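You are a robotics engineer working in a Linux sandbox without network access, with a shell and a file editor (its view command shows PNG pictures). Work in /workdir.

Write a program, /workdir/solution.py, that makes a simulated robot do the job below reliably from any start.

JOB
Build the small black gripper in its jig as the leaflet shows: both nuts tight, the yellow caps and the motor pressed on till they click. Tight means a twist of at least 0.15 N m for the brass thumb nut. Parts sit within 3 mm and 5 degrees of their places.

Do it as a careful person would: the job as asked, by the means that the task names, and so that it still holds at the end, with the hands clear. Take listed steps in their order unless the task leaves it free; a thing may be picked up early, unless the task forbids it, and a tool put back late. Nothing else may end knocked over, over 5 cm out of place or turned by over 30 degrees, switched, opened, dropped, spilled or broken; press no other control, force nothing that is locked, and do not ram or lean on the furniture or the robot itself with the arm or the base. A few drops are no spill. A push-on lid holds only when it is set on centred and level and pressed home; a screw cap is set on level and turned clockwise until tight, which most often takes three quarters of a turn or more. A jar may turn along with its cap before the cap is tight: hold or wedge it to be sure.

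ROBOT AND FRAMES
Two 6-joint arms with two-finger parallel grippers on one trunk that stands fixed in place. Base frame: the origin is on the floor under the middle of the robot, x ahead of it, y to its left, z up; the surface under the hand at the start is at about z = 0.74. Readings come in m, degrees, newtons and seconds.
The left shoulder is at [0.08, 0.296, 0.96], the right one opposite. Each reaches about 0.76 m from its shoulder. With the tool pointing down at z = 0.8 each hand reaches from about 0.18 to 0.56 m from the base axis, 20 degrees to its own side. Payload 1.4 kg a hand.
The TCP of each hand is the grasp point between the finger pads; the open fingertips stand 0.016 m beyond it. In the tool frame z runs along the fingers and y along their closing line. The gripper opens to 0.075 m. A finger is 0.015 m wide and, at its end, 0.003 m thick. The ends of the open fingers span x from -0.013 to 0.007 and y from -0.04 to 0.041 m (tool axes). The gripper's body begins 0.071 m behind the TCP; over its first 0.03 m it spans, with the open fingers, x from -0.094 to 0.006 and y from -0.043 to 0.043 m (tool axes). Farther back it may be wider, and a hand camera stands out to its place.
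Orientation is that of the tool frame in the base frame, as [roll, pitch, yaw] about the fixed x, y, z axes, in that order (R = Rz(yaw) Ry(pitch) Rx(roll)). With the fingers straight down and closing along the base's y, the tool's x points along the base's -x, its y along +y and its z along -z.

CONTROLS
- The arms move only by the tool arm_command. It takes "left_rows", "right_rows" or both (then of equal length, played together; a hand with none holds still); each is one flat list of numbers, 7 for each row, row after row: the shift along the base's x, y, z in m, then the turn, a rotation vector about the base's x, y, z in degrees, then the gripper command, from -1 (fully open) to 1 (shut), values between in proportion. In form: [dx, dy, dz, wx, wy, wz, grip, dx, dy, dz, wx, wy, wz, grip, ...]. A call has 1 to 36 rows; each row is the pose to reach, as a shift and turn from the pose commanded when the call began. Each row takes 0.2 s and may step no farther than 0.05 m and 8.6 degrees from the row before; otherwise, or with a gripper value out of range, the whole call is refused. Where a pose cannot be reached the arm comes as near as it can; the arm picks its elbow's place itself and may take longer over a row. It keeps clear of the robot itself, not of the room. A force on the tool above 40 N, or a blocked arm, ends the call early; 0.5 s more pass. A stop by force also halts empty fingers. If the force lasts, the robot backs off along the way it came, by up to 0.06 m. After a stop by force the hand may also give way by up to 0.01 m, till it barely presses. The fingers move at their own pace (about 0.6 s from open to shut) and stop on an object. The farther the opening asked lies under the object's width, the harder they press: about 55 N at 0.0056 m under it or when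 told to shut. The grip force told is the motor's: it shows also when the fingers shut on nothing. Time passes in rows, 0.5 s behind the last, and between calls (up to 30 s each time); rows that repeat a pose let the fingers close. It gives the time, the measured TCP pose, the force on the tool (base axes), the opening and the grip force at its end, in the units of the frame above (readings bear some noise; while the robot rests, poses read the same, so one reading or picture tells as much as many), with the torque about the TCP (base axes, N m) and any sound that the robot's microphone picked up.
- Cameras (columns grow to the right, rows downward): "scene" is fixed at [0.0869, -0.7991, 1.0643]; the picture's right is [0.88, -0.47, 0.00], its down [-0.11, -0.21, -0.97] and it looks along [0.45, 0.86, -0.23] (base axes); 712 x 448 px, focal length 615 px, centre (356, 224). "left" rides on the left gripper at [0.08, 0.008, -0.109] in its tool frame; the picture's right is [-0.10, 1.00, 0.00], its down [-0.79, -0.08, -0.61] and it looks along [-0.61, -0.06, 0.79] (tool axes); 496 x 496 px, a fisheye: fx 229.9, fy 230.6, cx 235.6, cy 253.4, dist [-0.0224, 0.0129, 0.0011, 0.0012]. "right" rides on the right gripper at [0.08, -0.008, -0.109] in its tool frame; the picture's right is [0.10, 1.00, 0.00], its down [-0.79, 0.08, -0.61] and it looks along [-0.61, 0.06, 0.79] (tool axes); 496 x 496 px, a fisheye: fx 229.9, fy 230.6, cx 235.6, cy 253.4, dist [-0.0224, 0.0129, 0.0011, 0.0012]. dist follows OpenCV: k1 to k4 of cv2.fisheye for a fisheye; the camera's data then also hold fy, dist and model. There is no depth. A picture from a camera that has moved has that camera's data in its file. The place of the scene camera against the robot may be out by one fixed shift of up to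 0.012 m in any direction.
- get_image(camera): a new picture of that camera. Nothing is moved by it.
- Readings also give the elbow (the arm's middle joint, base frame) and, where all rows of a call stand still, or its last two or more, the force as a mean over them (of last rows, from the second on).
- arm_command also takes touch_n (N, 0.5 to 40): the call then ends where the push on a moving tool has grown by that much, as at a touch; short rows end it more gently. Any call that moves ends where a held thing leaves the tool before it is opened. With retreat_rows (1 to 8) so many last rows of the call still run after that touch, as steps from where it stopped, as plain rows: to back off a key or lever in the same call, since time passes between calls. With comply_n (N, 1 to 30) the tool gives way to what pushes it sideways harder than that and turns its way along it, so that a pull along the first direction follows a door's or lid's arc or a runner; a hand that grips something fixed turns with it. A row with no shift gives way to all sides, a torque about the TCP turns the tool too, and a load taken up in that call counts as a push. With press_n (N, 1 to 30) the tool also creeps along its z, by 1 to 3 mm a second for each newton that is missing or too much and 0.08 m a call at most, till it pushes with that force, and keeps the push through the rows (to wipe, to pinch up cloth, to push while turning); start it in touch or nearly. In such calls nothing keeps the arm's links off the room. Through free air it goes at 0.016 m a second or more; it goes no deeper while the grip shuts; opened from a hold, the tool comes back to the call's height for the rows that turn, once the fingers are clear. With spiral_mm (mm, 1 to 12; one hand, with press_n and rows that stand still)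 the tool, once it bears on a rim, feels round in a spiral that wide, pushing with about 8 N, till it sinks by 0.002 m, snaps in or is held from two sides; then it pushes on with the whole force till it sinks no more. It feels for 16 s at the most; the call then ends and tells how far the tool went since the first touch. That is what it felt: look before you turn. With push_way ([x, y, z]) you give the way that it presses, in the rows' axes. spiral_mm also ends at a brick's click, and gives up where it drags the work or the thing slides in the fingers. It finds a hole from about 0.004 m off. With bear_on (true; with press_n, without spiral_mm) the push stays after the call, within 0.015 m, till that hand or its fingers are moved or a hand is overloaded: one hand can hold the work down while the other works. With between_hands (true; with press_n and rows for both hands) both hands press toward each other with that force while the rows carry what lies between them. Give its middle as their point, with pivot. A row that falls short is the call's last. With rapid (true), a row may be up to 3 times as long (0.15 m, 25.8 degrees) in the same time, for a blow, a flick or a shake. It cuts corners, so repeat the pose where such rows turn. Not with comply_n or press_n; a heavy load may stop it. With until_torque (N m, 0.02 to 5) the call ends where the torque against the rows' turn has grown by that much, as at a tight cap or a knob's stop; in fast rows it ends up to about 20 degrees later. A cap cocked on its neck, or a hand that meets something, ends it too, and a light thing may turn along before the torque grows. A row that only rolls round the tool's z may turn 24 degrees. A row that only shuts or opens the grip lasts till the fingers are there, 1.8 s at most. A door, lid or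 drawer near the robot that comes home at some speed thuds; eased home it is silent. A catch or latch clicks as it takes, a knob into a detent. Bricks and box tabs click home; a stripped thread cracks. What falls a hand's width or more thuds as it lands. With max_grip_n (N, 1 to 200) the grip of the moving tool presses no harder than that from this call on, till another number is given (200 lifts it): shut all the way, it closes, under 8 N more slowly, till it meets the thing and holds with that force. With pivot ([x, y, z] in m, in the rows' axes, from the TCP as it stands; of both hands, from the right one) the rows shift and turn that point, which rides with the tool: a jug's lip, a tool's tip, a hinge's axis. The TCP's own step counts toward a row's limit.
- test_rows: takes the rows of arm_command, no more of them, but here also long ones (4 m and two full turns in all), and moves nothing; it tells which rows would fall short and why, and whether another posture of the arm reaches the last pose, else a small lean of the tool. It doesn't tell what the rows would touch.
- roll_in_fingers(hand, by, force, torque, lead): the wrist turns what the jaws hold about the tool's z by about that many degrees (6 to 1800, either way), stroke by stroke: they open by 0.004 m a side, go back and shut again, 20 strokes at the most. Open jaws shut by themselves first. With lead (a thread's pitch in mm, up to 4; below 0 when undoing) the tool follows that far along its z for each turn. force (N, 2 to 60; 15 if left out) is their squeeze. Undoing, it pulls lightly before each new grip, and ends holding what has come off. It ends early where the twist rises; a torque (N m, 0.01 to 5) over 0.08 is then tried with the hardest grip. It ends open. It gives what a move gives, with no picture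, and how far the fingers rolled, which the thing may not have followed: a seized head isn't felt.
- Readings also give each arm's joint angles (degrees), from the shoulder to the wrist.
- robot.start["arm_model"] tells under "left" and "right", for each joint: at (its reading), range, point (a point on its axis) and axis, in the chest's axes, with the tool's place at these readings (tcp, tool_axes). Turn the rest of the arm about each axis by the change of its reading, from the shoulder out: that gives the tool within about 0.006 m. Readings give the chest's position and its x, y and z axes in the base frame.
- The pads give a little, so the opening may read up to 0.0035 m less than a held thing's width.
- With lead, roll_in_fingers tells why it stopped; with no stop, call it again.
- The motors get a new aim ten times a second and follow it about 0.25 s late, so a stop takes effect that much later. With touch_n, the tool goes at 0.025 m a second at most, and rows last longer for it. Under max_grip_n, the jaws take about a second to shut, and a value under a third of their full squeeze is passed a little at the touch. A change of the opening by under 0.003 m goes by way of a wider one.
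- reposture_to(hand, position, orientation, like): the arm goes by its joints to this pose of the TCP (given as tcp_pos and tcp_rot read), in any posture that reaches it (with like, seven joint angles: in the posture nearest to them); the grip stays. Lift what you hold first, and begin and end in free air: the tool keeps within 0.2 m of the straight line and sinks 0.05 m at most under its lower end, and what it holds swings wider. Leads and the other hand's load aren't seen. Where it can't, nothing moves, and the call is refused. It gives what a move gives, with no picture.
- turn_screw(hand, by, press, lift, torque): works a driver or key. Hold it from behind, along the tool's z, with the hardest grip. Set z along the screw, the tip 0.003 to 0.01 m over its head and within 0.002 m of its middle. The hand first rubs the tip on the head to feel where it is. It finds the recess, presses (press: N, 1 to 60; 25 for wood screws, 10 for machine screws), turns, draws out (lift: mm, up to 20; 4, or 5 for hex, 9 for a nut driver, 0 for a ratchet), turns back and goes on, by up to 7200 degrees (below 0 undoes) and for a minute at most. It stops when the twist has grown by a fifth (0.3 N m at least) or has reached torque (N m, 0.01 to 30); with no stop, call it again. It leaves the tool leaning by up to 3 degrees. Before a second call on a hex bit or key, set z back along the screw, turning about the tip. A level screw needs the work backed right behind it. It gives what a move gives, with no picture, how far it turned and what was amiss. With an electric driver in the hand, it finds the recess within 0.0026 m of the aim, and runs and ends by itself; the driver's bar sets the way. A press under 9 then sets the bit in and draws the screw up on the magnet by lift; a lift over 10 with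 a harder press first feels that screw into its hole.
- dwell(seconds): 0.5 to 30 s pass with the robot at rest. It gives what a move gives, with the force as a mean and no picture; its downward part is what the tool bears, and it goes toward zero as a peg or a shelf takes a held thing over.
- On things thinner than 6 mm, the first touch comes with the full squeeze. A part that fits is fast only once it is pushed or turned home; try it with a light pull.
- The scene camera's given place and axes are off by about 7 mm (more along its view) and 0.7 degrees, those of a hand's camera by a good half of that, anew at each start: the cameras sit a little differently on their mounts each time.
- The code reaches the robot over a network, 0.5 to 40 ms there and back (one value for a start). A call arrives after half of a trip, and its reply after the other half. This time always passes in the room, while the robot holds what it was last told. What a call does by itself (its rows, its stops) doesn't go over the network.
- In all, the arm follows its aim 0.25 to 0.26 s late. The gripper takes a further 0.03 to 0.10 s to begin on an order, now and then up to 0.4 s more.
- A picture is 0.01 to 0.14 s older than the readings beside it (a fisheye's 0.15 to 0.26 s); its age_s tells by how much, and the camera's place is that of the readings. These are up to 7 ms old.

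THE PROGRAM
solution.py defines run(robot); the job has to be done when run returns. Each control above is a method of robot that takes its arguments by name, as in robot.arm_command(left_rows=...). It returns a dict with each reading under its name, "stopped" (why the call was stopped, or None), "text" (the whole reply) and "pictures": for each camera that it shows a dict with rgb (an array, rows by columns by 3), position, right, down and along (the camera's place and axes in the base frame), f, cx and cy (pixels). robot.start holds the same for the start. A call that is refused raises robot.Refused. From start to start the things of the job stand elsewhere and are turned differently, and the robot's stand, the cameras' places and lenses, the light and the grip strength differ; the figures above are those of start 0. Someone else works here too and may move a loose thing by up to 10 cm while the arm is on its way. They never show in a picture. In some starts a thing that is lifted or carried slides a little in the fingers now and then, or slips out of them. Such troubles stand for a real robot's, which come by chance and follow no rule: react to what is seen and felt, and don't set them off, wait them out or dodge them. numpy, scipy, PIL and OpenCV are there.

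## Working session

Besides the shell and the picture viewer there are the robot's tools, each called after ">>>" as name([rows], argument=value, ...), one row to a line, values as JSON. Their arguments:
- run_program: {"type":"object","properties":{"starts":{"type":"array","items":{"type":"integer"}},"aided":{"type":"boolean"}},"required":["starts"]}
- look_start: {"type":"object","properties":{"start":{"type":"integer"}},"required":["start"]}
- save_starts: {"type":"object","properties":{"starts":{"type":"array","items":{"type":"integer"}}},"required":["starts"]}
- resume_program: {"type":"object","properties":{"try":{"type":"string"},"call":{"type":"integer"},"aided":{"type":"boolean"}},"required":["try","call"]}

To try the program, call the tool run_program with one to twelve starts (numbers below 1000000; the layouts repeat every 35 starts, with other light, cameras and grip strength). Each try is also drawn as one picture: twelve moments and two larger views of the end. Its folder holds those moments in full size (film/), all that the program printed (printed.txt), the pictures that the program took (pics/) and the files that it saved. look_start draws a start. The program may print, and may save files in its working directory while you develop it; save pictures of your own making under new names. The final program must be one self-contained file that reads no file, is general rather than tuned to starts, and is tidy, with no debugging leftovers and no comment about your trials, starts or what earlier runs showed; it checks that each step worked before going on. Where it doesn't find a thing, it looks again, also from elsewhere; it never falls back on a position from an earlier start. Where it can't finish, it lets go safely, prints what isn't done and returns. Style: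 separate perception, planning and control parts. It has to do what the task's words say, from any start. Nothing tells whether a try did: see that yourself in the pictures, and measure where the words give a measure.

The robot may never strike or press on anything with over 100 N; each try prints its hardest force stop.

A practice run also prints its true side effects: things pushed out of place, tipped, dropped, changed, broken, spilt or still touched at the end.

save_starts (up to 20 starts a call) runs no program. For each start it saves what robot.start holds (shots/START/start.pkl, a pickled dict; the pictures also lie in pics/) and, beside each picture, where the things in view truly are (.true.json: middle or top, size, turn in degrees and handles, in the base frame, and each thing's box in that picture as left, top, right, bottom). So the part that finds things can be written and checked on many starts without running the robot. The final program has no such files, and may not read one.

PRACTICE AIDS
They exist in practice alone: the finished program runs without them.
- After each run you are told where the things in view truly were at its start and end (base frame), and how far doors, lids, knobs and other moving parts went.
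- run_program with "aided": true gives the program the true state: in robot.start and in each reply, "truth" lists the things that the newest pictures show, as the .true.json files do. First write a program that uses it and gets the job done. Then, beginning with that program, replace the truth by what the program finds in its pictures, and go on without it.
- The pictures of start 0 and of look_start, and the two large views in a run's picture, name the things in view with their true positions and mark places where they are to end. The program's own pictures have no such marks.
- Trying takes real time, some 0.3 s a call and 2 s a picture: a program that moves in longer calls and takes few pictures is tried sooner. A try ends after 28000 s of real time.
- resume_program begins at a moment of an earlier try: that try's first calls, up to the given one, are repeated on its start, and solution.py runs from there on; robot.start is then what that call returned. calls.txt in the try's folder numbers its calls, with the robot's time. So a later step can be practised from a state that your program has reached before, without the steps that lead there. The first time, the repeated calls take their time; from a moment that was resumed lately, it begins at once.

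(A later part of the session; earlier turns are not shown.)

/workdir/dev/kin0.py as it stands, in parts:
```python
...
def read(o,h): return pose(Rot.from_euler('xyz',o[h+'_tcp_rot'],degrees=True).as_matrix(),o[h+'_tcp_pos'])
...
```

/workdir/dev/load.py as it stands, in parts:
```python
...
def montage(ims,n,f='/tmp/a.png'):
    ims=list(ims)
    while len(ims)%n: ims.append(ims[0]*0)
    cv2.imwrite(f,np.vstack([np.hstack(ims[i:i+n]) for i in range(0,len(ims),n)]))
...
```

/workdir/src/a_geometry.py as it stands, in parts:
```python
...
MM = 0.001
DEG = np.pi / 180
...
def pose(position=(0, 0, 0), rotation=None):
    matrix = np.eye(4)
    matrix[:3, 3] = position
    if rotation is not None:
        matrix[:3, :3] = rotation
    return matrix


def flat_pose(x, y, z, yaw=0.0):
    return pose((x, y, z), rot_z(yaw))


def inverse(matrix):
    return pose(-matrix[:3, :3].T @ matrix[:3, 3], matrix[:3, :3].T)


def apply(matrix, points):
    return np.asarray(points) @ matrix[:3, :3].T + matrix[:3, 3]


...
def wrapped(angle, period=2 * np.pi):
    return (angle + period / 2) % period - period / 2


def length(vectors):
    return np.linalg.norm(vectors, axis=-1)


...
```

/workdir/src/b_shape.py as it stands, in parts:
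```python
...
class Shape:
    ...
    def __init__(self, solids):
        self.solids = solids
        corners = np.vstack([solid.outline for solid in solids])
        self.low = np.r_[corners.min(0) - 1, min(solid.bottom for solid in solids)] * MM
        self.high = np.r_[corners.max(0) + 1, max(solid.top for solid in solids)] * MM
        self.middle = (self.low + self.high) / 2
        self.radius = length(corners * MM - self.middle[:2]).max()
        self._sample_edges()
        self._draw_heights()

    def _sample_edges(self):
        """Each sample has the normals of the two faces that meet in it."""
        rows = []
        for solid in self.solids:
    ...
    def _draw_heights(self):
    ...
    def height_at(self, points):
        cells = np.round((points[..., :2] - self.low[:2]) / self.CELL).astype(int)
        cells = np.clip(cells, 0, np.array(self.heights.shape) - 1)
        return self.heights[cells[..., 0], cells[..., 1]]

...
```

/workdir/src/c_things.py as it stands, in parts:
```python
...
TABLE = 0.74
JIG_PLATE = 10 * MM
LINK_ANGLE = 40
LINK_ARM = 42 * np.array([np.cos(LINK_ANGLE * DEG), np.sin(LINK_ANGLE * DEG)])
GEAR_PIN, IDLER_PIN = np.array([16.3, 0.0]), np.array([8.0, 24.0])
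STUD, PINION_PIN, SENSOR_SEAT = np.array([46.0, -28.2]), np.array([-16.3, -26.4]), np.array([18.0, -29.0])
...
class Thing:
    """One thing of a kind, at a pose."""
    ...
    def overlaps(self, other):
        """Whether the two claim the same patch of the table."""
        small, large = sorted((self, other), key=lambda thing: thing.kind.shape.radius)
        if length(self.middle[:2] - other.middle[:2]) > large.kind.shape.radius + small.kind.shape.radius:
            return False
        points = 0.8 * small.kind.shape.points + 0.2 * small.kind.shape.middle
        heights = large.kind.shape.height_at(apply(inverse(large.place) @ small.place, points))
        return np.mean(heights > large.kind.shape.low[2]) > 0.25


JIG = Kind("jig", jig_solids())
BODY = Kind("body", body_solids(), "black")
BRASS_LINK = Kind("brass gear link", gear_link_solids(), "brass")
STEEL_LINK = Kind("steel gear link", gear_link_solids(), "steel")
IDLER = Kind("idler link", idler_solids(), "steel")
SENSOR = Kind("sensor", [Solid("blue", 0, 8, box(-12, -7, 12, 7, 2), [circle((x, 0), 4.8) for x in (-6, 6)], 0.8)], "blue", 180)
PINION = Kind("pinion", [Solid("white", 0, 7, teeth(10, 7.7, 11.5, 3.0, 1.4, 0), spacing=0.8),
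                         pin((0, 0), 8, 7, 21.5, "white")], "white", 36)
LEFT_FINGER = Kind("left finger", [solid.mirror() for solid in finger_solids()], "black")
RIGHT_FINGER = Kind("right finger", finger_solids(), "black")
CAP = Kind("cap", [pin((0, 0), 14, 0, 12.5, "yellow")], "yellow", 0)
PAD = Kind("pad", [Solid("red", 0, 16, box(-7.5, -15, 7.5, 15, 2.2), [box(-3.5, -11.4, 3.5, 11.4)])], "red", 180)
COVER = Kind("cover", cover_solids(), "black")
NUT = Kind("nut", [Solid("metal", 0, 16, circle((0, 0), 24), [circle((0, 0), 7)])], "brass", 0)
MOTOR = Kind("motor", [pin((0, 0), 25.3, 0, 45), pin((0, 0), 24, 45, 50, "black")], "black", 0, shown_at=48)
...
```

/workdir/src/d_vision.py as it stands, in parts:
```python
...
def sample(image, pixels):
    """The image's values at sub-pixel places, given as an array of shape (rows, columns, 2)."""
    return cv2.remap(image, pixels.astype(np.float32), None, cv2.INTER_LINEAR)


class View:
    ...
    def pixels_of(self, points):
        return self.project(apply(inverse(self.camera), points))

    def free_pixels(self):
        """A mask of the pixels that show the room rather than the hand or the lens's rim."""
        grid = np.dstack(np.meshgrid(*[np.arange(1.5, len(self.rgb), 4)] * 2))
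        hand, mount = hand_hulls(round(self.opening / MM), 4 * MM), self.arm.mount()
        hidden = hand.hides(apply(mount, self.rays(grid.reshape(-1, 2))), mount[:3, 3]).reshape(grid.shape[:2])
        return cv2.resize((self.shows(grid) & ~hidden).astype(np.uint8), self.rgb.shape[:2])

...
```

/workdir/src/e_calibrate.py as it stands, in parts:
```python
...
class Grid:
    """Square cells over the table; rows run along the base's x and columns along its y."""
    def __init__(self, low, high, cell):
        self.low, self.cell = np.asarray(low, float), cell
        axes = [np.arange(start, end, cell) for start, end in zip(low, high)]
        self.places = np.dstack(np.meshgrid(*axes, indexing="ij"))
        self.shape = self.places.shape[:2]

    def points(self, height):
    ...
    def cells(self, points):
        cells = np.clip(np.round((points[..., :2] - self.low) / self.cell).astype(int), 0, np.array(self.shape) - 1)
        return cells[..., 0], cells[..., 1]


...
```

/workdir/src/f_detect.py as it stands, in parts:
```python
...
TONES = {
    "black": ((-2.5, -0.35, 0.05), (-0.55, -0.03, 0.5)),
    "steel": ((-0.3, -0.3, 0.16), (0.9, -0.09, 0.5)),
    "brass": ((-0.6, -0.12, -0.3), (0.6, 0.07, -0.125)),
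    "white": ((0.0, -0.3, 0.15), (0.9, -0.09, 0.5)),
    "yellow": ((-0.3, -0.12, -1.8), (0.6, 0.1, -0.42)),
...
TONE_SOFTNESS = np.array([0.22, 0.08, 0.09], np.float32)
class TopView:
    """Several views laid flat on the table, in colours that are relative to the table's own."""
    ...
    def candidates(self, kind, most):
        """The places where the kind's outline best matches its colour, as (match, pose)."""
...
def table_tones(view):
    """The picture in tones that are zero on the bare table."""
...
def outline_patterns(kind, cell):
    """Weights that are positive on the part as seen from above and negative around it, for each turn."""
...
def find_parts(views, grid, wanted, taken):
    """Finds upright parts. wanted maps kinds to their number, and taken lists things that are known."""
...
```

```bash
cd /workdir && cat src/f_detect.py src/m_rig.py dev/build.py dev/harness.py dev/load.py dev/x_survey.py dev/t_cal.py dev/t_det.py
```

```text
# ======================================================================================
# Perception: finding the loose parts on the table
# ======================================================================================

# Colours against the table's, as logarithms: brightness, red over green, blue over green.
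# Each has the lowest and the highest values that count in full.
TONES = {
    "black": ((-2.5, -0.35, 0.05), (-0.55, -0.03, 0.5)),
    "steel": ((-0.3, -0.3, 0.16), (0.9, -0.09, 0.5)),
    "brass": ((-0.6, -0.12, -0.3), (0.6, 0.07, -0.125)),
    "white": ((0.0, -0.3, 0.15), (0.9, -0.09, 0.5)),
    "yellow": ((-0.3, -0.12, -1.8), (0.6, 0.1, -0.42)),
    "red": ((-2.0, 0.3, -0.05), (-0.3, 1.5, 0.5)),
    "blue": ((-1.2, -1.2, 0.55), (0.1, -0.33, 1.5)),
}
TONE_SOFTNESS = np.array([0.22, 0.08, 0.09], np.float32)


class TopView:
    """Several views laid flat on the table, in colours that are relative to the table's own."""

    def __init__(self, views, grid, height=5 * MM):
        self.views, self.grid = views, grid
        points = grid.points(height)
        tones, weights = np.zeros(grid.shape + (3,), np.float32), np.zeros(grid.shape, np.float32)
        for view in views:
            pixels = view.pixels_of(points)
            rays = view.camera[:3, 3] - points
            weight = sample(view.free_pixels(), pixels) * (rays[..., 2] / np.sum(rays ** 2, -1)) ** 8
            tones += weight[..., None] * sample(table_tones(view), pixels)
            weights += weight
        self.seen = weights > 1
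        self.tones = tones / np.maximum(weights, 1)[..., None]

    def evidence(self, tone):
        low, high = np.float32(TONES[tone])
        return np.clip(1 - (np.maximum(low - self.tones, self.tones - high) / TONE_SOFTNESS).max(-1), 0, 1)

    def covered(self):
        return length(self.tones / (0.35, 0.09, 0.1)) > 1

    def candidates(self, kind, most):
        """The places where the kind's outline best matches its colour, as (match, pose)."""
        evidence = self.evidence(kind.tone)
        best, yaws = np.zeros(self.grid.shape, np.float32), np.zeros(self.grid.shape, np.float32)
        for yaw, pattern in outline_patterns(kind, self.grid.cell):
            match = cv2.filter2D(evidence, -1, pattern, borderType=cv2.BORDER_CONSTANT)
            yaws[match > best] = yaw
            best = np.maximum(best, match)
        peaks = np.argwhere((best == cv2.dilate(best, np.ones((9, 9)))) & (best > 0.25))
        peaks = sorted(map(tuple, peaks), key=lambda cell: -best[cell])[:most]
        return [(best[cell], flat_pose(*self.grid.places[cell], TABLE, yaws[cell]) @ pose(-kind.shape.middle * (1, 1, 0)))
                for cell in peaks]


@functools.lru_cache(maxsize=3)
def table_tones(view):
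    """The picture in tones that are zero on the bare table."""
    red, green, blue = np.moveaxis(np.log(view.rgb + np.float32(12)), -1, 0)
    tones = np.dstack([green, red - green, blue - green])
    coarse = cv2.resize(tones, None, fx=0.25, fy=0.25, interpolation=cv2.INTER_AREA)
    wood = (view.free_pixels()[2::4, 2::4] > 0) & (coarse[..., 1] - coarse[..., 2] > 0.36)
    table = np.zeros_like(coarse) + np.median(coarse[wood] if wood.any() else coarse.reshape(-1, 3), 0)
    for tolerance in ((0.5, 0.07, 0.09), (0.25, 0.05, 0.06)):
        wood = (length((coarse - table) / tolerance) < 1).astype(np.float32)
        share = cv2.GaussianBlur(wood, (0, 0), 6)[..., None] + 0.02
        table += cv2.GaussianBlur((coarse - table) * wood[..., None], (0, 0), 6) / share
    return tones - cv2.resize(table, tones.shape[:2])


@functools.lru_cache(maxsize=None)
def outline_patterns(kind, cell):
    """Weights that are positive on the part as seen from above and negative around it, for each turn."""
    reach = cell * np.ceil((kind.shape.radius + 7 * MM) / cell)
    patch = Grid((-reach, -reach), (reach + cell / 2, reach + cell / 2), cell)
    patterns = []
    for yaw in np.linspace(0, kind.period, max(1, round(kind.period * kind.shape.radius / (6 * MM))), endpoint=False):
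        inside = kind.shape.height_at(patch.points(0) @ rot_z(yaw) + kind.shape.middle) > 0
        gap = ndimage.distance_transform_edt(~inside) * cell
        around = (gap > 2.5 * MM) & (gap < 7 * MM)
        patterns.append((yaw, np.float32(inside / inside.sum() - around / around.sum())))
    return patterns


def nearest_views(views, point, most):
    def sees(view):
        hand, place = view.own_hand(4 * MM)
        into = inverse(view.camera @ place)
        return view.shows(view.pixels_of(point)) and not hand.hides(apply(into, [point]), apply(into, view.camera[:3, 3]))[0]

    return sorted(filter(sees, views), key=lambda view: length(view.camera[:3, 3] - point))[:most]


def fit_upright(kind, guess, views, span=5 * MM, depth=2 * MM, scatter=1.0):
    """The pose of an upright part near the guess, and how well its edges are borne out."""
    def sighting(view, i):
        return Sighting(view, kind.shape, lambda x: inverse(view.camera) @ nudged(guess, np.r_[x[:3] + x[i:i + 3], 0, 0, x[3]]),
                        [view.own_hand()])

    sightings = [sighting(view, 4 + 3 * i) for i, view in enumerate(views)]
    turn = min(kind.period / 2, 0.8 * span / kind.shape.radius)
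    steps = lattice((span, span / 4), (span, span / 4), None, (turn, turn / 3) if turn else None)
    start, _ = sweep(sightings, np.zeros(4 + 3 * len(views)), np.pad(steps, ((0, 0), (0, 3 * len(views)))))
    x, _ = align(sightings, [span, span, depth, turn + 1e-6] + [scatter * ARM_SCATTER[0]] * 3 * len(views), start, (4, 3))
    counts = np.array([sighting.count for sighting in sightings]) + 1e-6
    return nudged(guess, np.r_[x[:3], 0, 0, x[3]]), np.average([sighting.support for sighting in sightings], weights=counts)


def find_parts(views, grid, wanted, taken):
    """Finds upright parts. wanted maps kinds to their number, and taken lists things that are known."""
    flat, found = TopView(views, grid), []
    for kind, count in wanted.items():
        top_view = flat if kind.shown_at < 15 * MM else TopView(views, grid, kind.shown_at)
        for match, guess in top_view.candidates(kind, count + 3):
            closest = nearest_views(views, apply(guess, kind.shape.middle), 3)
            if closest and not any(thing.overlaps(Thing(kind, guess)) for thing in taken):
                place, support = fit_upright(kind, guess, closest, scatter=2.0)
                found.append(Thing(kind, place, match * support))
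    chosen = []
    for part in sorted(found, key=lambda part: -part.score):
        if part.score > 0.15 and sum(other.kind is part.kind for other in chosen) < wanted[part.kind] \
                and not any(other.overlaps(part) for other in chosen):
            chosen.append(part)
    return chosen


# ======================================================================================
# Control: moving the arms
# ======================================================================================


class Setback(Exception):
    """A step did not work out this time."""


class Rig:
    """The robot's two arms, driven in true poses."""

    ROW_SHIFT, ROW_TURN = 0.04, 7.5 * DEG

    def __init__(self, robot):
        self.robot, self.reading = robot, robot.start
        self.arms = {hand: Arm(hand, robot.start["chest position"]) for hand in HANDS}
        self.aim = {hand: self._read_pose(hand) for hand in HANDS}
        self.joints = {hand: self.arms[hand].backward(self.aim[hand]) for hand in HANDS}
        self.trend = {hand: np.zeros(6) for hand in HANDS}
        self.grip = {hand: FULL_OPENING for hand in HANDS}
        self.heard = ""

    def _read_pose(self, hand):
        turn = Rotation.from_euler("xyz", self.reading[hand + "_tcp_rot"], degrees=True)
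        return pose(self.reading[hand + "_tcp_pos"], turn.as_matrix())

    def tool(self, hand):
        return self.arms[hand].tool(self.joints[hand], self.trend[hand])

    def opening(self, hand):
        return self.reading[hand + "_gripper_width"]

    def force(self, hand):
        return np.array(self.reading.get(hand + "_mean force", self.reading[hand + "_wrist_force"]))

    def look(self, hand):
        picture = self.robot.get_image(camera=hand)["pictures"][hand]
        return View(picture, self.arms[hand], self.joints[hand], self.trend[hand], self.opening(hand))

    def play(self, routes, **options):
        """Sends routes of motor angles, one row each. Returns False if the robot cut them short."""
        count = max(len(route) for route in routes.values())
        for first in range(0, count, 36):
            rows, aims = {}, {}
            for hand, route in routes.items():
                poses = [self.arms[hand].forward(route[min(i, len(route) - 1)]) for i in range(first, min(first + 36, count))]
                steps = np.array([difference(aim, self.aim[hand]) for aim in poses]) / (1, 1, 1, DEG, DEG, DEG)
                grips = np.full(len(poses), 1 - 2 * self.grip[hand] / FULL_OPENING)
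                rows[hand + "_rows"], aims[hand] = np.c_[steps.round(7), grips].ravel().tolist(), poses[-1]
            self.reading = self.robot.arm_command(**rows, **options)
            for hand, arm in self.arms.items():
                joints = arm.backward(self._read_pose(hand))
                self.trend[hand] = np.clip(self.trend[hand] + (joints - self.joints[hand]) / (0.25 * DEG), -1, 1)
                self.joints[hand] = joints
            if self.reading["stopped"] or "out of reach" in self.reading["text"]:
                self.aim.update({hand: self._read_pose(hand) for hand in routes})
                return False
            self.aim.update(aims)
        return True

    def paced(self, hand, waypoints, speed=1.0):
        """Rows that run through the motor angles from the present aim, easing in and out."""
        arm = self.arms[hand]
        corners = [arm.backward(self.aim[hand])] + list(waypoints)
        path = np.vstack([np.linspace(start, end, int(abs(end - start).max() / (3 * DEG)) + 2)[:-1]
                          for start, end in zip(corners, corners[1:])] + [corners[-1]])
        poses = [arm.forward(joints) for joints in path]
        steps = np.array([difference(after, before) for before, after in zip(poses, poses[1:])])
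        times = np.maximum(length(steps[:, :3]) / self.ROW_SHIFT, length(steps[:, 3:]) / self.ROW_TURN) / speed
        times = np.r_[0, np.cumsum(times + 1e-9)]
        rates = np.r_[0.5, np.ones(max(0, int(np.ceil(times[-1] - 1.3)))), 0.6, 0.2] if times[-1] > 0.4 else np.ones(1)
        moments = np.cumsum(rates) / rates.sum() * times[-1]
        return np.stack([np.interp(moments, times, angles) for angles in path.T], 1)

    def follow(self, waypoints, speed=1.0, rest=1):
        """Moves each hand through its true poses and lets it come to rest."""
        routes = {hand: self.paced(hand, self.arms[hand].joints_for(np.array(poses)), speed)
                  for hand, poses in waypoints.items()}
        if not self.play({hand: np.vstack([route] + [route[-1]] * rest) for hand, route in routes.items()}):
            raise Setback("a move was cut short")


import glob,sys
s=''.join(open(f).read() for f in sorted(glob.glob('/workdir/src/*.py'),key=lambda f:f.replace('c_arm','c_u')))
for extra in sys.argv[1:]: s+=open(f'/workdir/dev/{extra}.py').read()
open('/workdir/solution.py','w').write(s.rstrip()+'\n')

# ---- development harness (not part of the final program) ----
import pickle as _pk, time as _time, os as _os
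np.set_printoptions(precision=2, suppress=True, linewidth=220)
class _Rec:
    def __init__(s, robot):
        s._r = robot; s.start = robot.start; s.Refused = robot.Refused; s.n = 0
        s._f = open('calls.pkl', 'wb'); _pk.dump(('start', {}, robot.start), s._f)
    def __getattr__(s, name):
        if name.startswith('_'): raise AttributeError(name)
        def call(**k):
            o = getattr(s._r, name)(**k); s.n += 1
            _pk.dump((name, k, o), s._f); s._f.flush()
            if name != 'get_image':
                extra = [l for l in o['text'].split('\n') if not l.startswith(('left_', 'right_', 'chest', 'time', 'stops so far')) and 'joints allow' not in l]
                if extra: print('   [%d t=%.0f]' % (s.n, o['time_s']), ' | '.join(extra)[:300])
            return o
        return call
_run = run
def run(robot):
    t = _time.time(); _run(_Rec(robot)); print('real %.0f cpu %.0f' % (_time.time() - t, _time.process_time()))
import glob,pickle,sys,time
for _f in sorted(glob.glob('/workdir/src/*.py'),key=lambda f:f.replace('c_arm','c_u')): exec(compile(open(_f).read(),_f,'exec'))
np.set_printoptions(precision=2,suppress=True,linewidth=220)
U=np.r_[[MM]*3,[DEG]*3]
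def calls(run):
    f=open(glob.glob(f'/workdir/runs/{run}/calls.pkl')[0],'rb')
    while True:
        try: yield pickle.load(f)
        except EOFError: return
def montage(ims,n,f='/tmp/a.png'):
    ims=list(ims)
    while len(ims)%n: ims.append(ims[0]*0)
    cv2.imwrite(f,np.vstack([np.hstack(ims[i:i+n]) for i in range(0,len(ims),n)]))
def draw(view,sights,scale=3,crop=None,centre=None,gamma=1):
    im=cv2.resize(view.rgb[...,::-1],None,fx=scale,fy=scale,interpolation=cv2.INTER_CUBIC)
    if gamma!=1: im=(255*(im/255.)**gamma).astype('u1')
    for s in sights:
        for q,m in zip(s.pixels,s.edges.materials): cv2.circle(im,tuple(np.round(((q+0.5)*scale-0.5)*8).astype(int)),5,(0,0,255) if MATERIALS[m] not in('crease','red') else (255,255,0),-1,cv2.LINE_AA,3)
    if crop:
        if centre is None: P=sights[-1].pixels;centre=(P.min(0)+P.max(0))/2
        im=cv2.getRectSubPix(im,(crop,crop),tuple(map(float,np.array(centre)*scale)))
    return cv2.rotate(im,cv2.ROTATE_180)
class Fake:
    """ideal robot, for checking moves"""
    class Refused(Exception): pass
    def __init__(s,n=0):
        s.start=pickle.load(open(f'/workdir/shots/{n}/start.pkl','rb'));s.o=dict(s.start,stopped=None,text='');s.t=0
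    def get_image(s,camera): return s.start
    def arm_command(s,**k):
        for h in HANDS:
            if h+'_rows' in k:
                r=np.array(k[h+'_rows']).reshape(-1,7);assert np.isfinite(r).all();d=np.diff(np.vstack([np.zeros(7),r]),axis=0);assert length(d[:,:3]).max()<0.05
                s.o[h+'_tcp_pos']=s.o[h+'_tcp_pos']+r[-1,:3];s.o[h+'_tcp_rot']=(Rotation.from_rotvec(r[-1,3:6],degrees=True)*Rotation.from_euler('xyz',s.o[h+'_tcp_rot'],degrees=True)).as_euler('xyz',degrees=True)
        s.t+=0.5+0.2*len(r);return s.o
class Replay:
    """answers with the recorded replies"""
    class Refused(Exception): pass
    def __init__(s,run): s.it=calls(run);s.start=next(s.it)[2];s.n=0
    def _next(s,name):
        n,k,o=next(s.it);s.n+=1;assert n==name,(s.n,n,name);s.args=k;return o
    def get_image(s,**k): return s._next('get_image')
    def arm_command(s,**k): return s._next('arm_command')
def truth(n):
    import json;T={}
    for f in glob.glob(f'/workdir/shots/{n%35}/pics/*.true.json'):
        for t in json.load(open(f))['things']: T[t['name'],tuple(t['centre'])]=t
    return list(T.values())
NAMES={'gripper body':'body','left gripper finger':'left finger','right gripper finger':'right finger','finger pad':'pad','drive pinion':'pinion','gear sensor':'sensor','gripper cover':'cover','pin cap':'cap','brass thumb nut':'nut','gripper motor':'motor'}
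def true_parts(n):
    out=[]
    for t in truth(n):
        k=NAMES.get(t['name'],t['name'])
        if k in SHAPES: out.append((k,flat_pose(*t['centre'][:2],TABLE,t['yaw']*DEG)@pose(-SHAPES[k].middle*[1,1,0])))
    return out
def survey_poses(arms):
    stations = [(0.27, 40, 12), (0.27, 0, 12), (0.27, -40, 12), (0.46, -30, 20), (0.48, 0, 22), (0.46, 30, 20)]
    return [{hand: arm.station(bearing * DEG, reach, 0.215, tilt * DEG) for hand, arm in arms.items()}
            for reach, bearing, tilt in stations]

def calibration_poses(arm, jig):
    middle = apply(jig, JIG.shape.middle); poses = []
    for turn, tilt, roll in ((0, 35, 0), (-45, 22, 15), (-60, 15, -15), (0, 10, 0), (60, 15, 15), (45, 22, -15)):
        heading = arm.bearing(middle) + turn * DEG * OUTWARD[arm.hand]
        rotation = tool_rotation(heading, tilt * DEG, roll * DEG * OUTWARD[arm.hand])
        best = None
        for offset in lattice((0.21, 0.03), (0.21, 0.03), (0.02, 0.02)) + (0, 0, 0.12):
            tool = pose(jig[:3, 3] + offset, rotation)
            if offset[0] > 0.07: continue
            ray = apply(inverse(tool @ arm.mount()), middle)
            cost = length(unit(ray) - unit(np.array([0, -0.5, 0.85]))) + 2 * length(ray)
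            if (best is None or cost < best[0]) and arm.leeway(tool) > 4 * DEG: best = cost, tool
        poses.append(best[1])
    return poses

def run(robot):
    cv2.setNumThreads(1)
    rig = Rig(robot); views = []
    for poses in survey_poses(rig.arms):
        rig.follow({h: [p] for h, p in poses.items()})
        views += [rig.look(h) for h in HANDS]
    jig = calibrate(rig.arms, views)
    print(jig[:3, 3] * 1000, yaw_of(jig) / DEG, [a.errors[:6] / DEG for a in rig.arms.values()])
    for h, arm in rig.arms.items():
        o = OTHER[h]
        rig.follow({o: [rig.arms[o].station(15 * DEG * OUTWARD[o], 0.27, 0.215, 12 * DEG)]})
        for p in calibration_poses(arm, jig):
            rig.follow({h: [p]}); views.append(rig.look(h))
    jig = calibrate(rig.arms, views, jig)
    print(jig[:3, 3] * 1000, yaw_of(jig) / DEG, [a.errors[:6] / DEG for a in rig.arms.values()])
exec(open('/workdir/dev/load.py').read());exec(open('/workdir/dev/x_survey.py').read().replace("    print(jig","    pass#")+"\n    return rig.arms,views,jig\n")
_f=fit_arm_errors
def fit_arm_errors(arms,mounts,ms,jig):
    global MS;j=_f(arms,mounts,ms,jig);MS=(mounts,ms);print(len(ms),end=' ');return j
RES=[];ER=[]
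for n in (0,36,37,41,42,43,47,48,50,51,52,54):
    arms,views,jig=run(Replay(f'008_start{n}'));pickle.dump((arms,views,jig,MS),open(f'/tmp/sv{n}.pkl','wb'))
    R=np.array([difference(v.reckoned_camera()@s,jig)/U for v,s,i in MS[1]]);print(n,R[:-12].std(0),R[-12:].std(0));RES.append(R[-12:])
    ER+=[a.errors/np.r_[[DEG]*6,U,[DEG]*11] for a in arms.values()]
print(np.mean(ER,0),np.std(ER,0),sep='\n');print(np.mean(RES,0).T)
exec(open('/workdir/dev/load.py').read())
W={BODY:1,BRASS_LINK:1,STEEL_LINK:1,IDLER:2,SENSOR:1,PINION:1,LEFT_FINGER:1,RIGHT_FINGER:1,CAP:4,PAD:2,COVER:1,NUT:2,MOTOR:1}
g=Grid((0.16,-0.7),(0.86,0.7),2*MM);ims=[]
for n in map(int,sys.argv[1:]):
    arms,views,jig,_=pickle.load(open(f'/tmp/sv{n}.pkl','rb'));t=time.time()
    P=find_parts(views[:12],g,{k:c+1 for k,c in W.items()},[Thing(JIG,jig)])
    print(n,'%.1fs'%(time.time()-t),' '.join(k.name[:5]+':'+','.join(('(%d)' if i>=W[k] else '%d')%(100*p.score) for i,p in enumerate([p for p in P if p.kind is k])) for k in W))
    R=[]
    for p in P:
        if p.kind in(CAP,PAD,SENSOR,COVER,LEFT_FINGER,RIGHT_FINGER,BODY) and p.score>.4: R.append(np.r_[p.middle[:2],(fit_upright(p.kind,p.place,nearest_views(views,p.middle,7),3*MM,0.01)[0][2,3]-TABLE)*1000])
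    R=np.array(R);A=np.c_[np.ones(len(R)),R[:,:2]-jig[:2,3]];co=np.linalg.lstsq(A,R[:,2],rcond=None)[0];print('    z at jig %.1f slope deg %s rms %.1f'%(co[0],co[1:]*MM/DEG,R[:,2].std()))
    im=np.exp(TopView(views[:12],g).tones@[[1,1,1],[0,0,1],[1,0,0]])*[100,140,175];im=im.clip(0,255).astype('u1')
    for p in P:
        im[g.cells(apply(p.place,p.kind.shape.points))]=(255,0,255) if [q for q in P if q.kind is p.kind].index(p)<W[p.kind] else (255,255,0)
    ims.append(im[::-1,::-1])
montage(ims[:6],2)
```

View /workdir/start0/pics/000_scene.png

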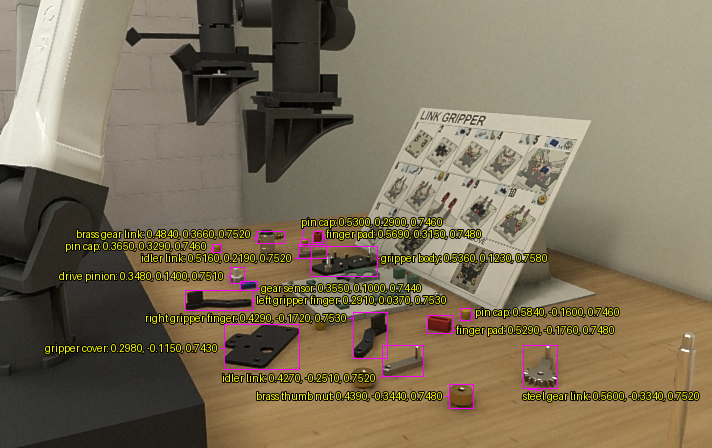

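```bash
cd /workdir && ls /tmp/sv*.pkl && time python dev/t_det.py 0 36 41 43 52 54
```

```text
/tmp/sv0.pkl
/tmp/sv36.pkl
/tmp/sv37.pkl
/tmp/sv41.pkl
/tmp/sv42.pkl
/tmp/sv43.pkl
/tmp/sv47.pkl
/tmp/sv48.pkl
/tmp/sv50.pkl
/tmp/sv51.pkl
/tmp/sv52.pkl
/tmp/sv54.pkl
0 6.3s body:48 brass:47,(16) steel:59,(19) idler:58,57 senso:55 pinio:25 left :46 right:56 cap:60,60,60,58 pad:36,33 cover:65 nut:50,50 motor:56,(20)
    z at jig -1.7 slope deg [-0.34  0.24] rms 1.0
36 6.2s body:53 brass: steel:55,(17) idler:61,55,(15) senso:44 pinio:44 left :51 right:56 cap:66,60,58,57 pad:45,37 cover:49 nut:55,49,(16) motor:60
    z at jig -1.1 slope deg [-0.07  0.13] rms 0.8
41 6.2s body: brass:45,(16) steel:54,(18) idler:68,68 senso:58 pinio:36 left :51 right:62 cap:72,60,60,59 pad:55,48 cover:64,(32) nut:55,38 motor:63,(15)
    z at jig -1.6 slope deg [-0.02  0.03] rms 0.6
43 9.0s body:55 brass:53,(20) steel:60,(16) idler:63,50,(24) senso:53 pinio:44,(15) left :28 right:60 cap:70,66,62,56 pad:56,42 cover:68 nut:52,30,(17) motor:61,(36)
    z at jig -1.3 slope deg [-0.27  0.  ] rms 0.8
52 7.1s body: brass:49,(16) steel:34 idler:54,40 senso:52 pinio:28 left :56 right:57 cap:62,60,57,52 pad:43,32 cover:64,(36) nut:46,45 motor:63,(24)
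    z at jig -1.1 slope deg [0.11 0.12] rms 0.8
54 7.2s body: brass:47 steel:55,(19) idler:57,50 senso:62 pinio:23,(17) left :57 right:54 cap:67,65,62,58 pad:61,52 cover:68,(34) nut:51,51 motor:63,(17)
    z at jig -0.9 slope deg [-0.2   0.04] rms 0.5
real	0m51.790s
user	0m49.015s
sys	0m0.408s
```

View /tmp/a.png

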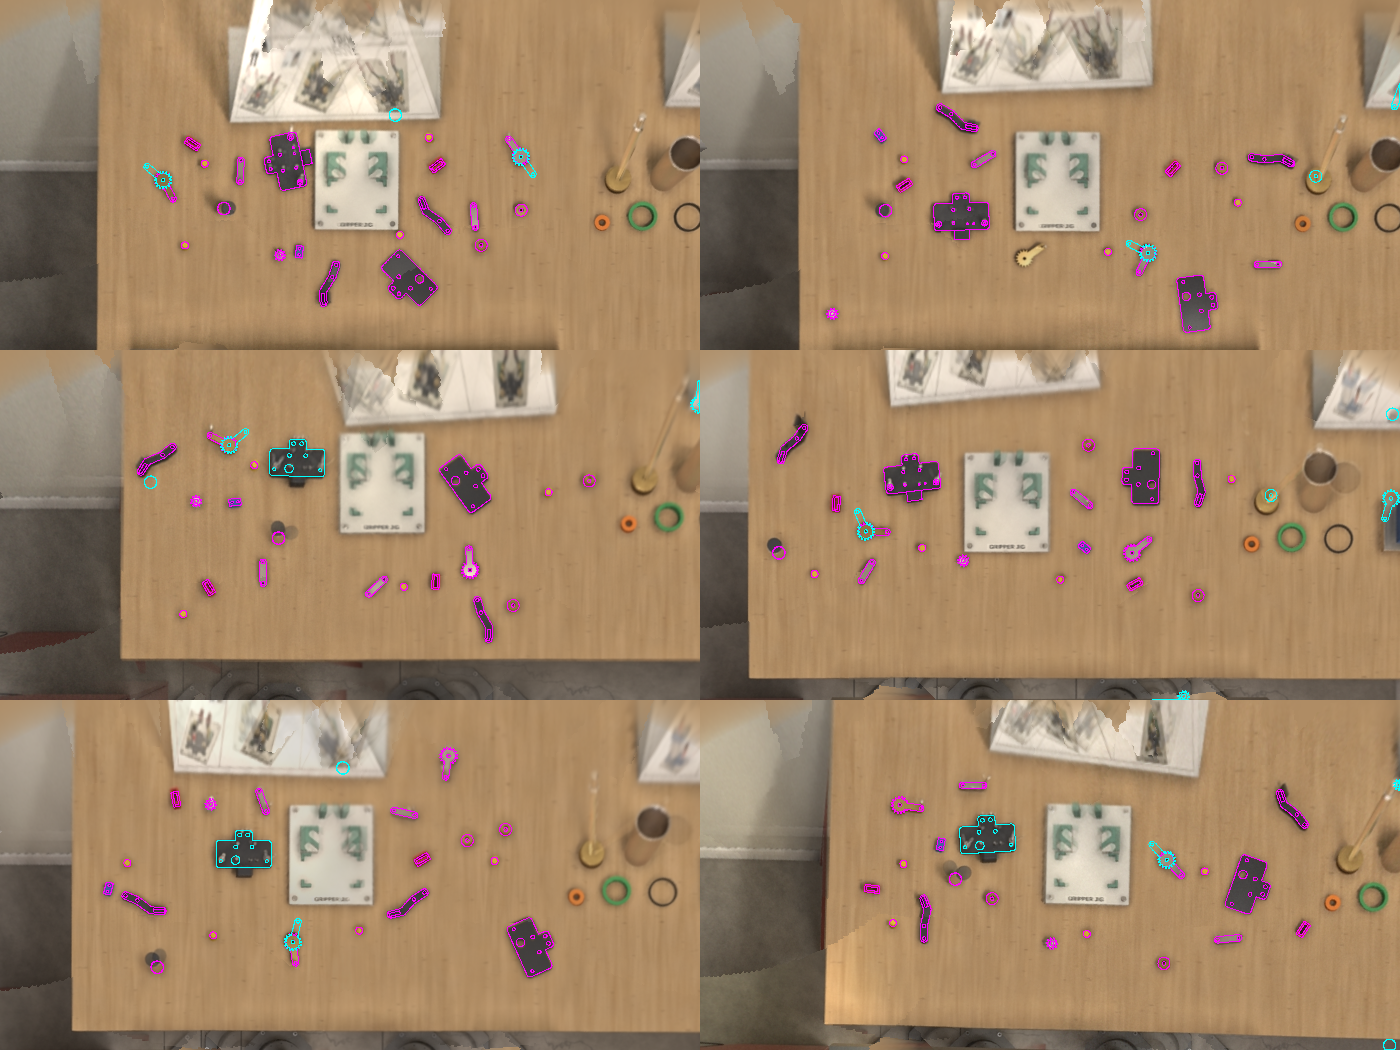

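```bash
cd /workdir && python - <<'E'
import re
s=open('src/f_detect.py').read()
a=s.index("    def candidates(");b=s.index("@functools.lru_cache(maxsize=3)")
s=s[:a]+'''    def candidates(self, kind, most):
        """The poses where the kind's outline best matches its colour, as (match, pose)."""
        evidence, peaks = self.evidence(kind.tone), []
        for yaw, pattern in outline_patterns(kind, self.grid.cell):
            match = cv2.filter2D(evidence, -1, pattern, borderType=cv2.BORDER_CONSTANT)
            tops = (match > 0.25) & (match == cv2.dilate(match, np.ones((9, 9))))
            peaks += [(value, *place, yaw) for value, place in zip(match[tops], self.grid.places[tops])]
        chosen = []
        for value, x, y, yaw in sorted(peaks, reverse=True):
            if len(chosen) < most and not any(np.hypot(x - other[1], y - other[2]) < 15 * MM
                                              and abs(wrapped(yaw - other[3], kind.period or 1)) < 50 * DEG for other in chosen):
                chosen.append((value, x, y, yaw))
        return [(value, flat_pose(x, y, TABLE, yaw) @ pose(-kind.shape.middle * (1, 1, 0))) for value, x, y, yaw in chosen]


'''+s[b:]
s=s.replace("top_view.candidates(kind, count + 3)","top_view.candidates(kind, 2 * count + 3 if kind.period > np.pi else count + 3)")
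open('src/f_detect.py','w').write(s)
s=open('src/c_things.py').read()
s=s.replace('''        points = 0.8 * small.kind.shape.points + 0.2 * small.kind.shape.middle
        heights = large.kind.shape.height_at(apply(inverse(large.place) @ small.place, points))
''','''        heights = large.kind.shape.height_at(apply(inverse(large.place) @ small.place, small.kind.shape.sole))
''')
open('src/c_things.py','w').write(s)
s=open('src/b_shape.py').read()
s=s.replace('''        self._draw_heights()

    def _sample''','''        self._draw_heights()
        covered = np.argwhere(self.heights[::10, ::10] > self.low[2])
        self.sole = self.low + np.c_[covered * 10 * self.CELL, np.zeros(len(covered))]

    def _sample''')
open('src/b_shape.py','w').write(s)
E
cat > /tmp/t.py <<'E'
exec(open('/workdir/dev/load.py').read())
g=Grid((0.16,-0.7),(0.86,0.7),2*MM)
W={BODY:1,BRASS_LINK:1,STEEL_LINK:1,IDLER:2,SENSOR:1,PINION:1,LEFT_FINGER:1,RIGHT_FINGER:1,CAP:4,PAD:2,COVER:1,NUT:2,MOTOR:1}
TONES['brass']=((-0.6, -0.16, -0.35), (0.7, 0.07, -0.115))
T={}
for n in (0,36,37,41,42,43,47,48,50,51,52,54):
    arms,views,jig,_=pickle.load(open(f'/tmp/sv{n}.pkl','rb'));t=time.time()
    P=find_parts(views[:12],g,{k:c+1 for k,c in W.items()},[Thing(JIG,jig)])
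    print(n,'%.1fs'%(time.time()-t),' '.join(k.name[:5]+':'+','.join(('(%d)' if i>=W[k] else '%d')%(100*p.score) for i,p in enumerate([p for p in P if p.kind is k])) for k in W))
    tv=TopView(views[:12],g)
    P=[p for p in P if [q for q in P if q.kind is p.kind].index(p)<W[p.kind]]
    pickle.dump([(p.kind.name,p.place) for p in P],open(f'/tmp/parts{n}.pkl','wb'))
    for p in P: T.setdefault(p.kind.name,[]).append(np.median(tv.tones[g.cells(apply(p.place,p.kind.shape.sole))],0))
for k in ('brass gear link','nut','pinion','pad','steel gear link'): print(k);print((np.array(T[k]).T*100).round().astype(int))
E
python /tmp/t.py
```

```text
0 8.3s body:48 brass:48 steel:59 idler:61,58 senso:55 pinio:25 left :46 right:56 cap:60,60,60,58 pad:36,33 cover:65 nut:53,49 motor:56,(20)
36 8.8s body:53 brass:28 steel:55 idler:61,55,(15) senso:44 pinio:44 left :51 right:56 cap:66,60,58,57 pad:45,37 cover:49 nut:54,48,(16) motor:60
37 8.7s body:53 brass:47 steel:55,(16) idler:65,56,(20) senso:52 pinio:40 left :51 right:61 cap:66,64,61,55 pad:46,29 cover:70 nut:46,36 motor:62,(27)
41 8.4s body:45 brass:43 steel:54,(18) idler:68,68,(18) senso:58 pinio:36 left :51 right:62 cap:72,60,60,59 pad:55,48 cover:64 nut:54,37 motor:63,(15)
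42 7.8s body:45 brass:36 steel:55,(15) idler:59,59,(29) senso:37 pinio:31 left :50 right:50 cap:68,63,62,57 pad:55,49 cover:61 nut:50,28,(15) motor:55,(26)
43 8.2s body:55 brass:54 steel:60,(16) idler:66,57,(24) senso:53 pinio:44,(15) left :46 right:60 cap:70,66,62,56 pad:56,42 cover:68 nut:51,30 motor:61,(36)
47 8.5s body:42 brass:35 steel:62 idler:68,62,(21) senso:46 pinio:37 left :48 right:52 cap:65,58,56,53 pad:41,38 cover:61 nut:49,38 motor:53,(22)
48 7.9s body:46 brass:47 steel:54 idler:62,61,(18) senso:45 pinio:42 left :55 right:46 cap:66,64,63,60 pad:40,30 cover:68 nut:50,45 motor:64,(21)
50 8.0s body:51 brass:36 steel:59 idler:71,69,(19) senso:53 pinio:36 left :51 right:62 cap:64,60,59,54 pad:46,28 cover:64 nut:49,25 motor:57,(25)
51 7.9s body:50 brass:48 steel:53 idler:69,56,(18) senso:54 pinio:33 left :65 right:56 cap:68,63,62,55 pad:57,46 cover:59 nut:56,39 motor:48,(22)
52 8.2s body:51 brass:50 steel:34 idler:54,47 senso:52 pinio:28 left :56 right:57 cap:62,60,57,52 pad:43,32 cover:64 nut:44,44 motor:63,(24)
54 8.1s body:50 brass:46 steel:55 idler:63,59 senso:62 pinio:23,(17) left :57 right:54 cap:67,65,62,58 pad:61,52 cover:68 nut:51,51 motor:63,(17)
brass gear link
[[-25  29 -17  -5  -8 -22 -10 -25  -9 -10  -7  -8]
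 [  0  -7   0   0   1   1   0   1  -1   0  -1  -1]
 [-15  -7 -16 -16 -17 -15 -16 -16 -15 -16 -14 -16]]
nut
[[ -5 -20 -18 -14 -29 -23 -24 -31 -26 -44 -25 -35 -31 -28 -16 -30 -14 -30  -3 -31 -20 -18 -30 -28]
 [ -1   1   1   1   2   4   2   4   2  11   3   9   3   5   1   4  -1   7  -1   6   4   2   2   2]
 [-12 -16 -15 -17 -16 -21 -16 -21 -16 -27 -18 -24 -16 -25 -18 -18 -13 -22 -13 -22 -19 -19 -16 -18]]
pinion
[[  4  21  20  20  17  18  18  21  17   5  15  -1]
 [-15 -17 -15 -16 -15 -15 -16 -15 -15 -13 -15 -12]
 [ 22  22  24  22  24  22  22  23  21  21  23  18]]
pad
[[-105 -127  -79 -116 -118 -122  -76 -101  -71  -70  -74 -130 -136  -91 -103 -122  -93 -121  -97 -105  -84 -122  -80  -69]
 [  75   86   68   84   77   83   66   73   64   63   64   84   80   71   77   82   67   79   70   79   65   83   67   65]
 [  15   11   17   11   10   11   17   12   13   15   16   10    8   15   13   11   14   12   12   14   11   10   18   17]]
steel gear link
[[  4  -3   5  22  26   4   2   3   0   6   5  -4]
 [-13 -13 -13 -14 -14 -13 -13 -13 -14 -12 -12 -12]
 [ 19  19  20  23  23  21  20  19  22  19  19  19]]
```

```bash
cd /workdir && python - <<'E'
s=open('src/f_detect.py').read()
a=s.index("# Colours against the table's");b=s.index("TONE_SOFTNESS =")
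s=s[:a]+'''# Colours against the table's, as logarithms: brightness, red over green, blue over green.
# Each range has the lowest and the highest values that count in full; brass may glint.
TONES = {
    "black": [((-2.5, -0.35, 0.05), (-0.55, -0.03, 0.5))],
    "steel": [((-0.3, -0.3, 0.16), (0.9, -0.09, 0.5))],
    "brass": [((-0.6, -0.12, -0.35), (0.6, 0.12, -0.125)), ((0.25, -0.15, -0.2), (0.8, -0.05, -0.03))],
    "white": [((0.0, -0.3, 0.15), (0.9, -0.09, 0.5))],
    "yellow": [((-0.3, -0.12, -1.8), (0.6, 0.1, -0.42))],
    "red": [((-2.0, 0.3, -0.05), (-0.3, 1.5, 0.5))],
    "blue": [((-1.2, -1.2, 0.55), (0.1, -0.33, 1.5))],
}
'''+s[b:]
s=s.replace('''        low, high = np.float32(TONES[tone])
        return np.clip(1 - (np.maximum(low - self.tones, self.tones - high) / TONE_SOFTNESS).max(-1), 0, 1)

    def covered(self):
        return length(self.tones / (0.35, 0.09, 0.1)) > 1
''','''        gaps = [(np.maximum(low - self.tones, self.tones - high) / TONE_SOFTNESS).max(-1) for low, high in np.float32(TONES[tone])]
        return np.clip(1 - np.min(gaps, 0), 0, 1)
''')
s=s.replace("        self.seen = weights > 1\n","")
s=s.rstrip()+'''


def bare_table(view, points):
    """For each point: 1 if the view shows bare table behind it, -1 if something else, 0 if nothing."""
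    tones = table_tones(view)
    other = length(np.dstack([tones[..., 0] + 0.1, tones[..., 1:]]) / (0.6, 0.08, 0.09)) > 1
    other = cv2.dilate(cv2.medianBlur(other.astype(np.uint8), 3), np.ones((3, 3)))
    verdicts = view.free_pixels() * (1 - 2 * other.astype(np.float32))
    return np.array([sample(verdicts, view.pixels_of(layer)) for layer in points]).round().astype(np.int8)


def survey_surroundings(views, grid, things):
    """Where the table is, and the heights of all on it that is not among the things."""
    levels = np.arange(0, 0.25, 0.01)
    points = [grid.points(level) for level in levels]
    free, solid = np.zeros((2, len(levels)) + grid.shape, bool)
    for view in views:
        verdicts = bare_table(view, points)
        free, solid = free | (verdicts > 0), solid | (verdicts < 0)
    beyond_front = np.maximum.accumulate(free[0].mean(1) > 0.3)
    within_left = np.maximum.accumulate(free[0].mean(0)[::-1] > 0.3)[::-1]
    table = ndimage.binary_erosion(np.outer(beyond_front, within_left), iterations=3, border_value=1)
    known = np.zeros(grid.shape, bool)
    for thing in things:
        known[grid.cells(apply(thing.place, thing.kind.shape.sole))] = True
    unknown = table & solid[0] & ~free[0] & ~ndimage.binary_dilation(known, iterations=2)
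    blobs, count = ndimage.label(ndimage.binary_opening(ndimage.binary_fill_holes(unknown), np.ones((3, 3))))
    heights = ((solid & ~free) * (levels[:, None, None] + 0.01)).max(0) * (blobs > 0)
    for blob in (blobs == number for number in range(1, count + 1)):
        if blob[-10:].any() and blob.sum() * grid.cell ** 2 > 0.015:
            ramp = (np.cumsum(blob, 0) - 1) * grid.cell / np.tan(LEAFLET_LEAN)
            heights[blob] = ndimage.maximum_filter1d(ramp, 9, 1)[blob] + 3 * MM
    return table, heights


'''
open('src/f_detect.py','w').write(s)
s=open('src/c_things.py').read()
s=s.replace("JIG_PLATE = 10 * MM\n","JIG_PLATE = 10 * MM\nLEAFLET_LEAN = 30 * DEG\nPEDESTAL_FRONT, PEDESTAL_SIDE, PEDESTAL_HEIGHT = 0.165, 0.46, 0.16\n")
open('src/c_things.py','w').write(s)
s=open('src/e_calibrate.py').read()
s=s.replace('''        axes = [np.arange(start, end, cell) for start, end in zip(low, high)]
        self.places = np.dstack(np.meshgrid(*axes, indexing="ij"))
        self.shape = self.places.shape[:2]
''','''        self.axes = [np.arange(start, end, cell) for start, end in zip(low, high)]
        self.shape = tuple(len(axis) for axis in self.axes)

    @functools.cached_property
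    def places(self):
        return np.dstack(np.meshgrid(*self.axes, indexing="ij"))
''')
open('src/e_calibrate.py','w').write(s)
s=open('dev/load.py').read()
s+='''KINDS={k.name:k for k in list(globals().values()) if isinstance(k,Kind)}
def survey(n):
    arms,views,jig,_=pickle.load(open(f'/tmp/sv{n}.pkl','rb'))
    return arms,views,Thing(JIG,jig),[Thing(KINDS[k],p) for k,p in pickle.load(open(f'/tmp/parts{n}.pkl','rb'))]
'''
open('dev/load.py','w').write(s)
E
cat > /tmp/t.py <<'E'
exec(open('/workdir/dev/load.py').read())
g=Grid((0.1,-0.8),(0.95,0.8),5*MM);ims=[]
for n in (0,36,37,41,42,43,47,48,50,51,52,54):
    arms,views,jig,P=survey(n);t=time.time()
    tb,h=survey_surroundings(views[:12],g,P+[jig]);print(n,round(time.time()-t,1),end='; ')
    pickle.dump((tb,h),open(f'/tmp/sur{n}.pkl','wb'))
    im=cv2.applyColorMap((h*1000).clip(0,255).astype('u1'),cv2.COLORMAP_JET);im[h==0]=200;im[~tb]=60
    for p in P+[jig]: im[g.cells(apply(p.place,p.kind.shape.sole))]=255
    ims.append(cv2.resize(im[::-1,::-1],None,fx=1.4,fy=1.4,interpolation=0))
montage(ims,3)
E
python /tmp/t.py
```

```text
0 1.6; 36 1.4; 37 1.5; 41 1.4; 42 1.4; 43 1.5; 47 1.5; 48 1.6; 50 1.5; 51 1.5; 52 1.5; 54 1.5; 
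```

View /tmp/a.png

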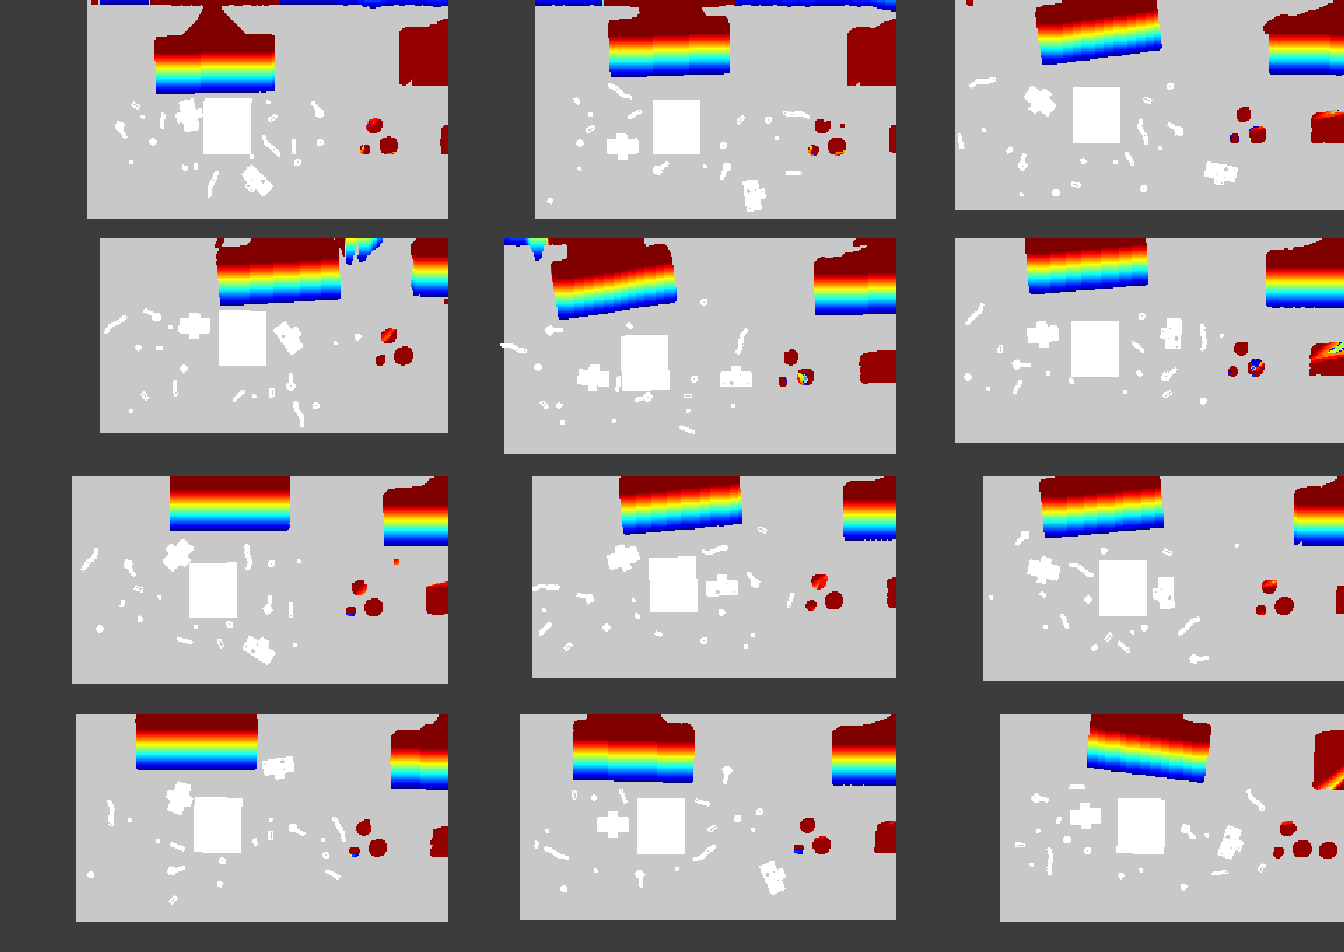

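```bash
cd /workdir && cat > /tmp/t.py <<'E'
exec(open('/workdir/dev/load.py').read())
g=Grid((0.4,-0.75),(0.68,-0.35),4*MM);ims=[]
for n in (0,36,37,41,42,43,47,48,50,51,52,54):
    arms,views,jig,P=survey(n);t=time.time()
    levels = np.arange(0, 0.25, 0.01);points = [g.points(level) for level in levels]
    free, solid = np.zeros((2, len(levels)) + g.shape, bool)
    for view in views[:12]:
        v = bare_table(view, points); free, solid = free | (v > 0), solid | (v < 0)
    occ=solid&~free
    h=np.logical_and.accumulate(occ,0).sum(0)*.01
    im=cv2.applyColorMap((h*1000).clip(0,255).astype('u1'),cv2.COLORMAP_JET);im[h==0]=200
    ims.append(cv2.resize(im[::-1,::-1],(300,210),interpolation=0))
    if n in(0,43,51,54):
        v=views[7];ims.append(cv2.resize(v.rgb[:350,:,::-1][::-1,::-1],(300,210),interpolation=3))
montage(ims,4)
E
python /tmp/t.py
```

```text
(no output)
```

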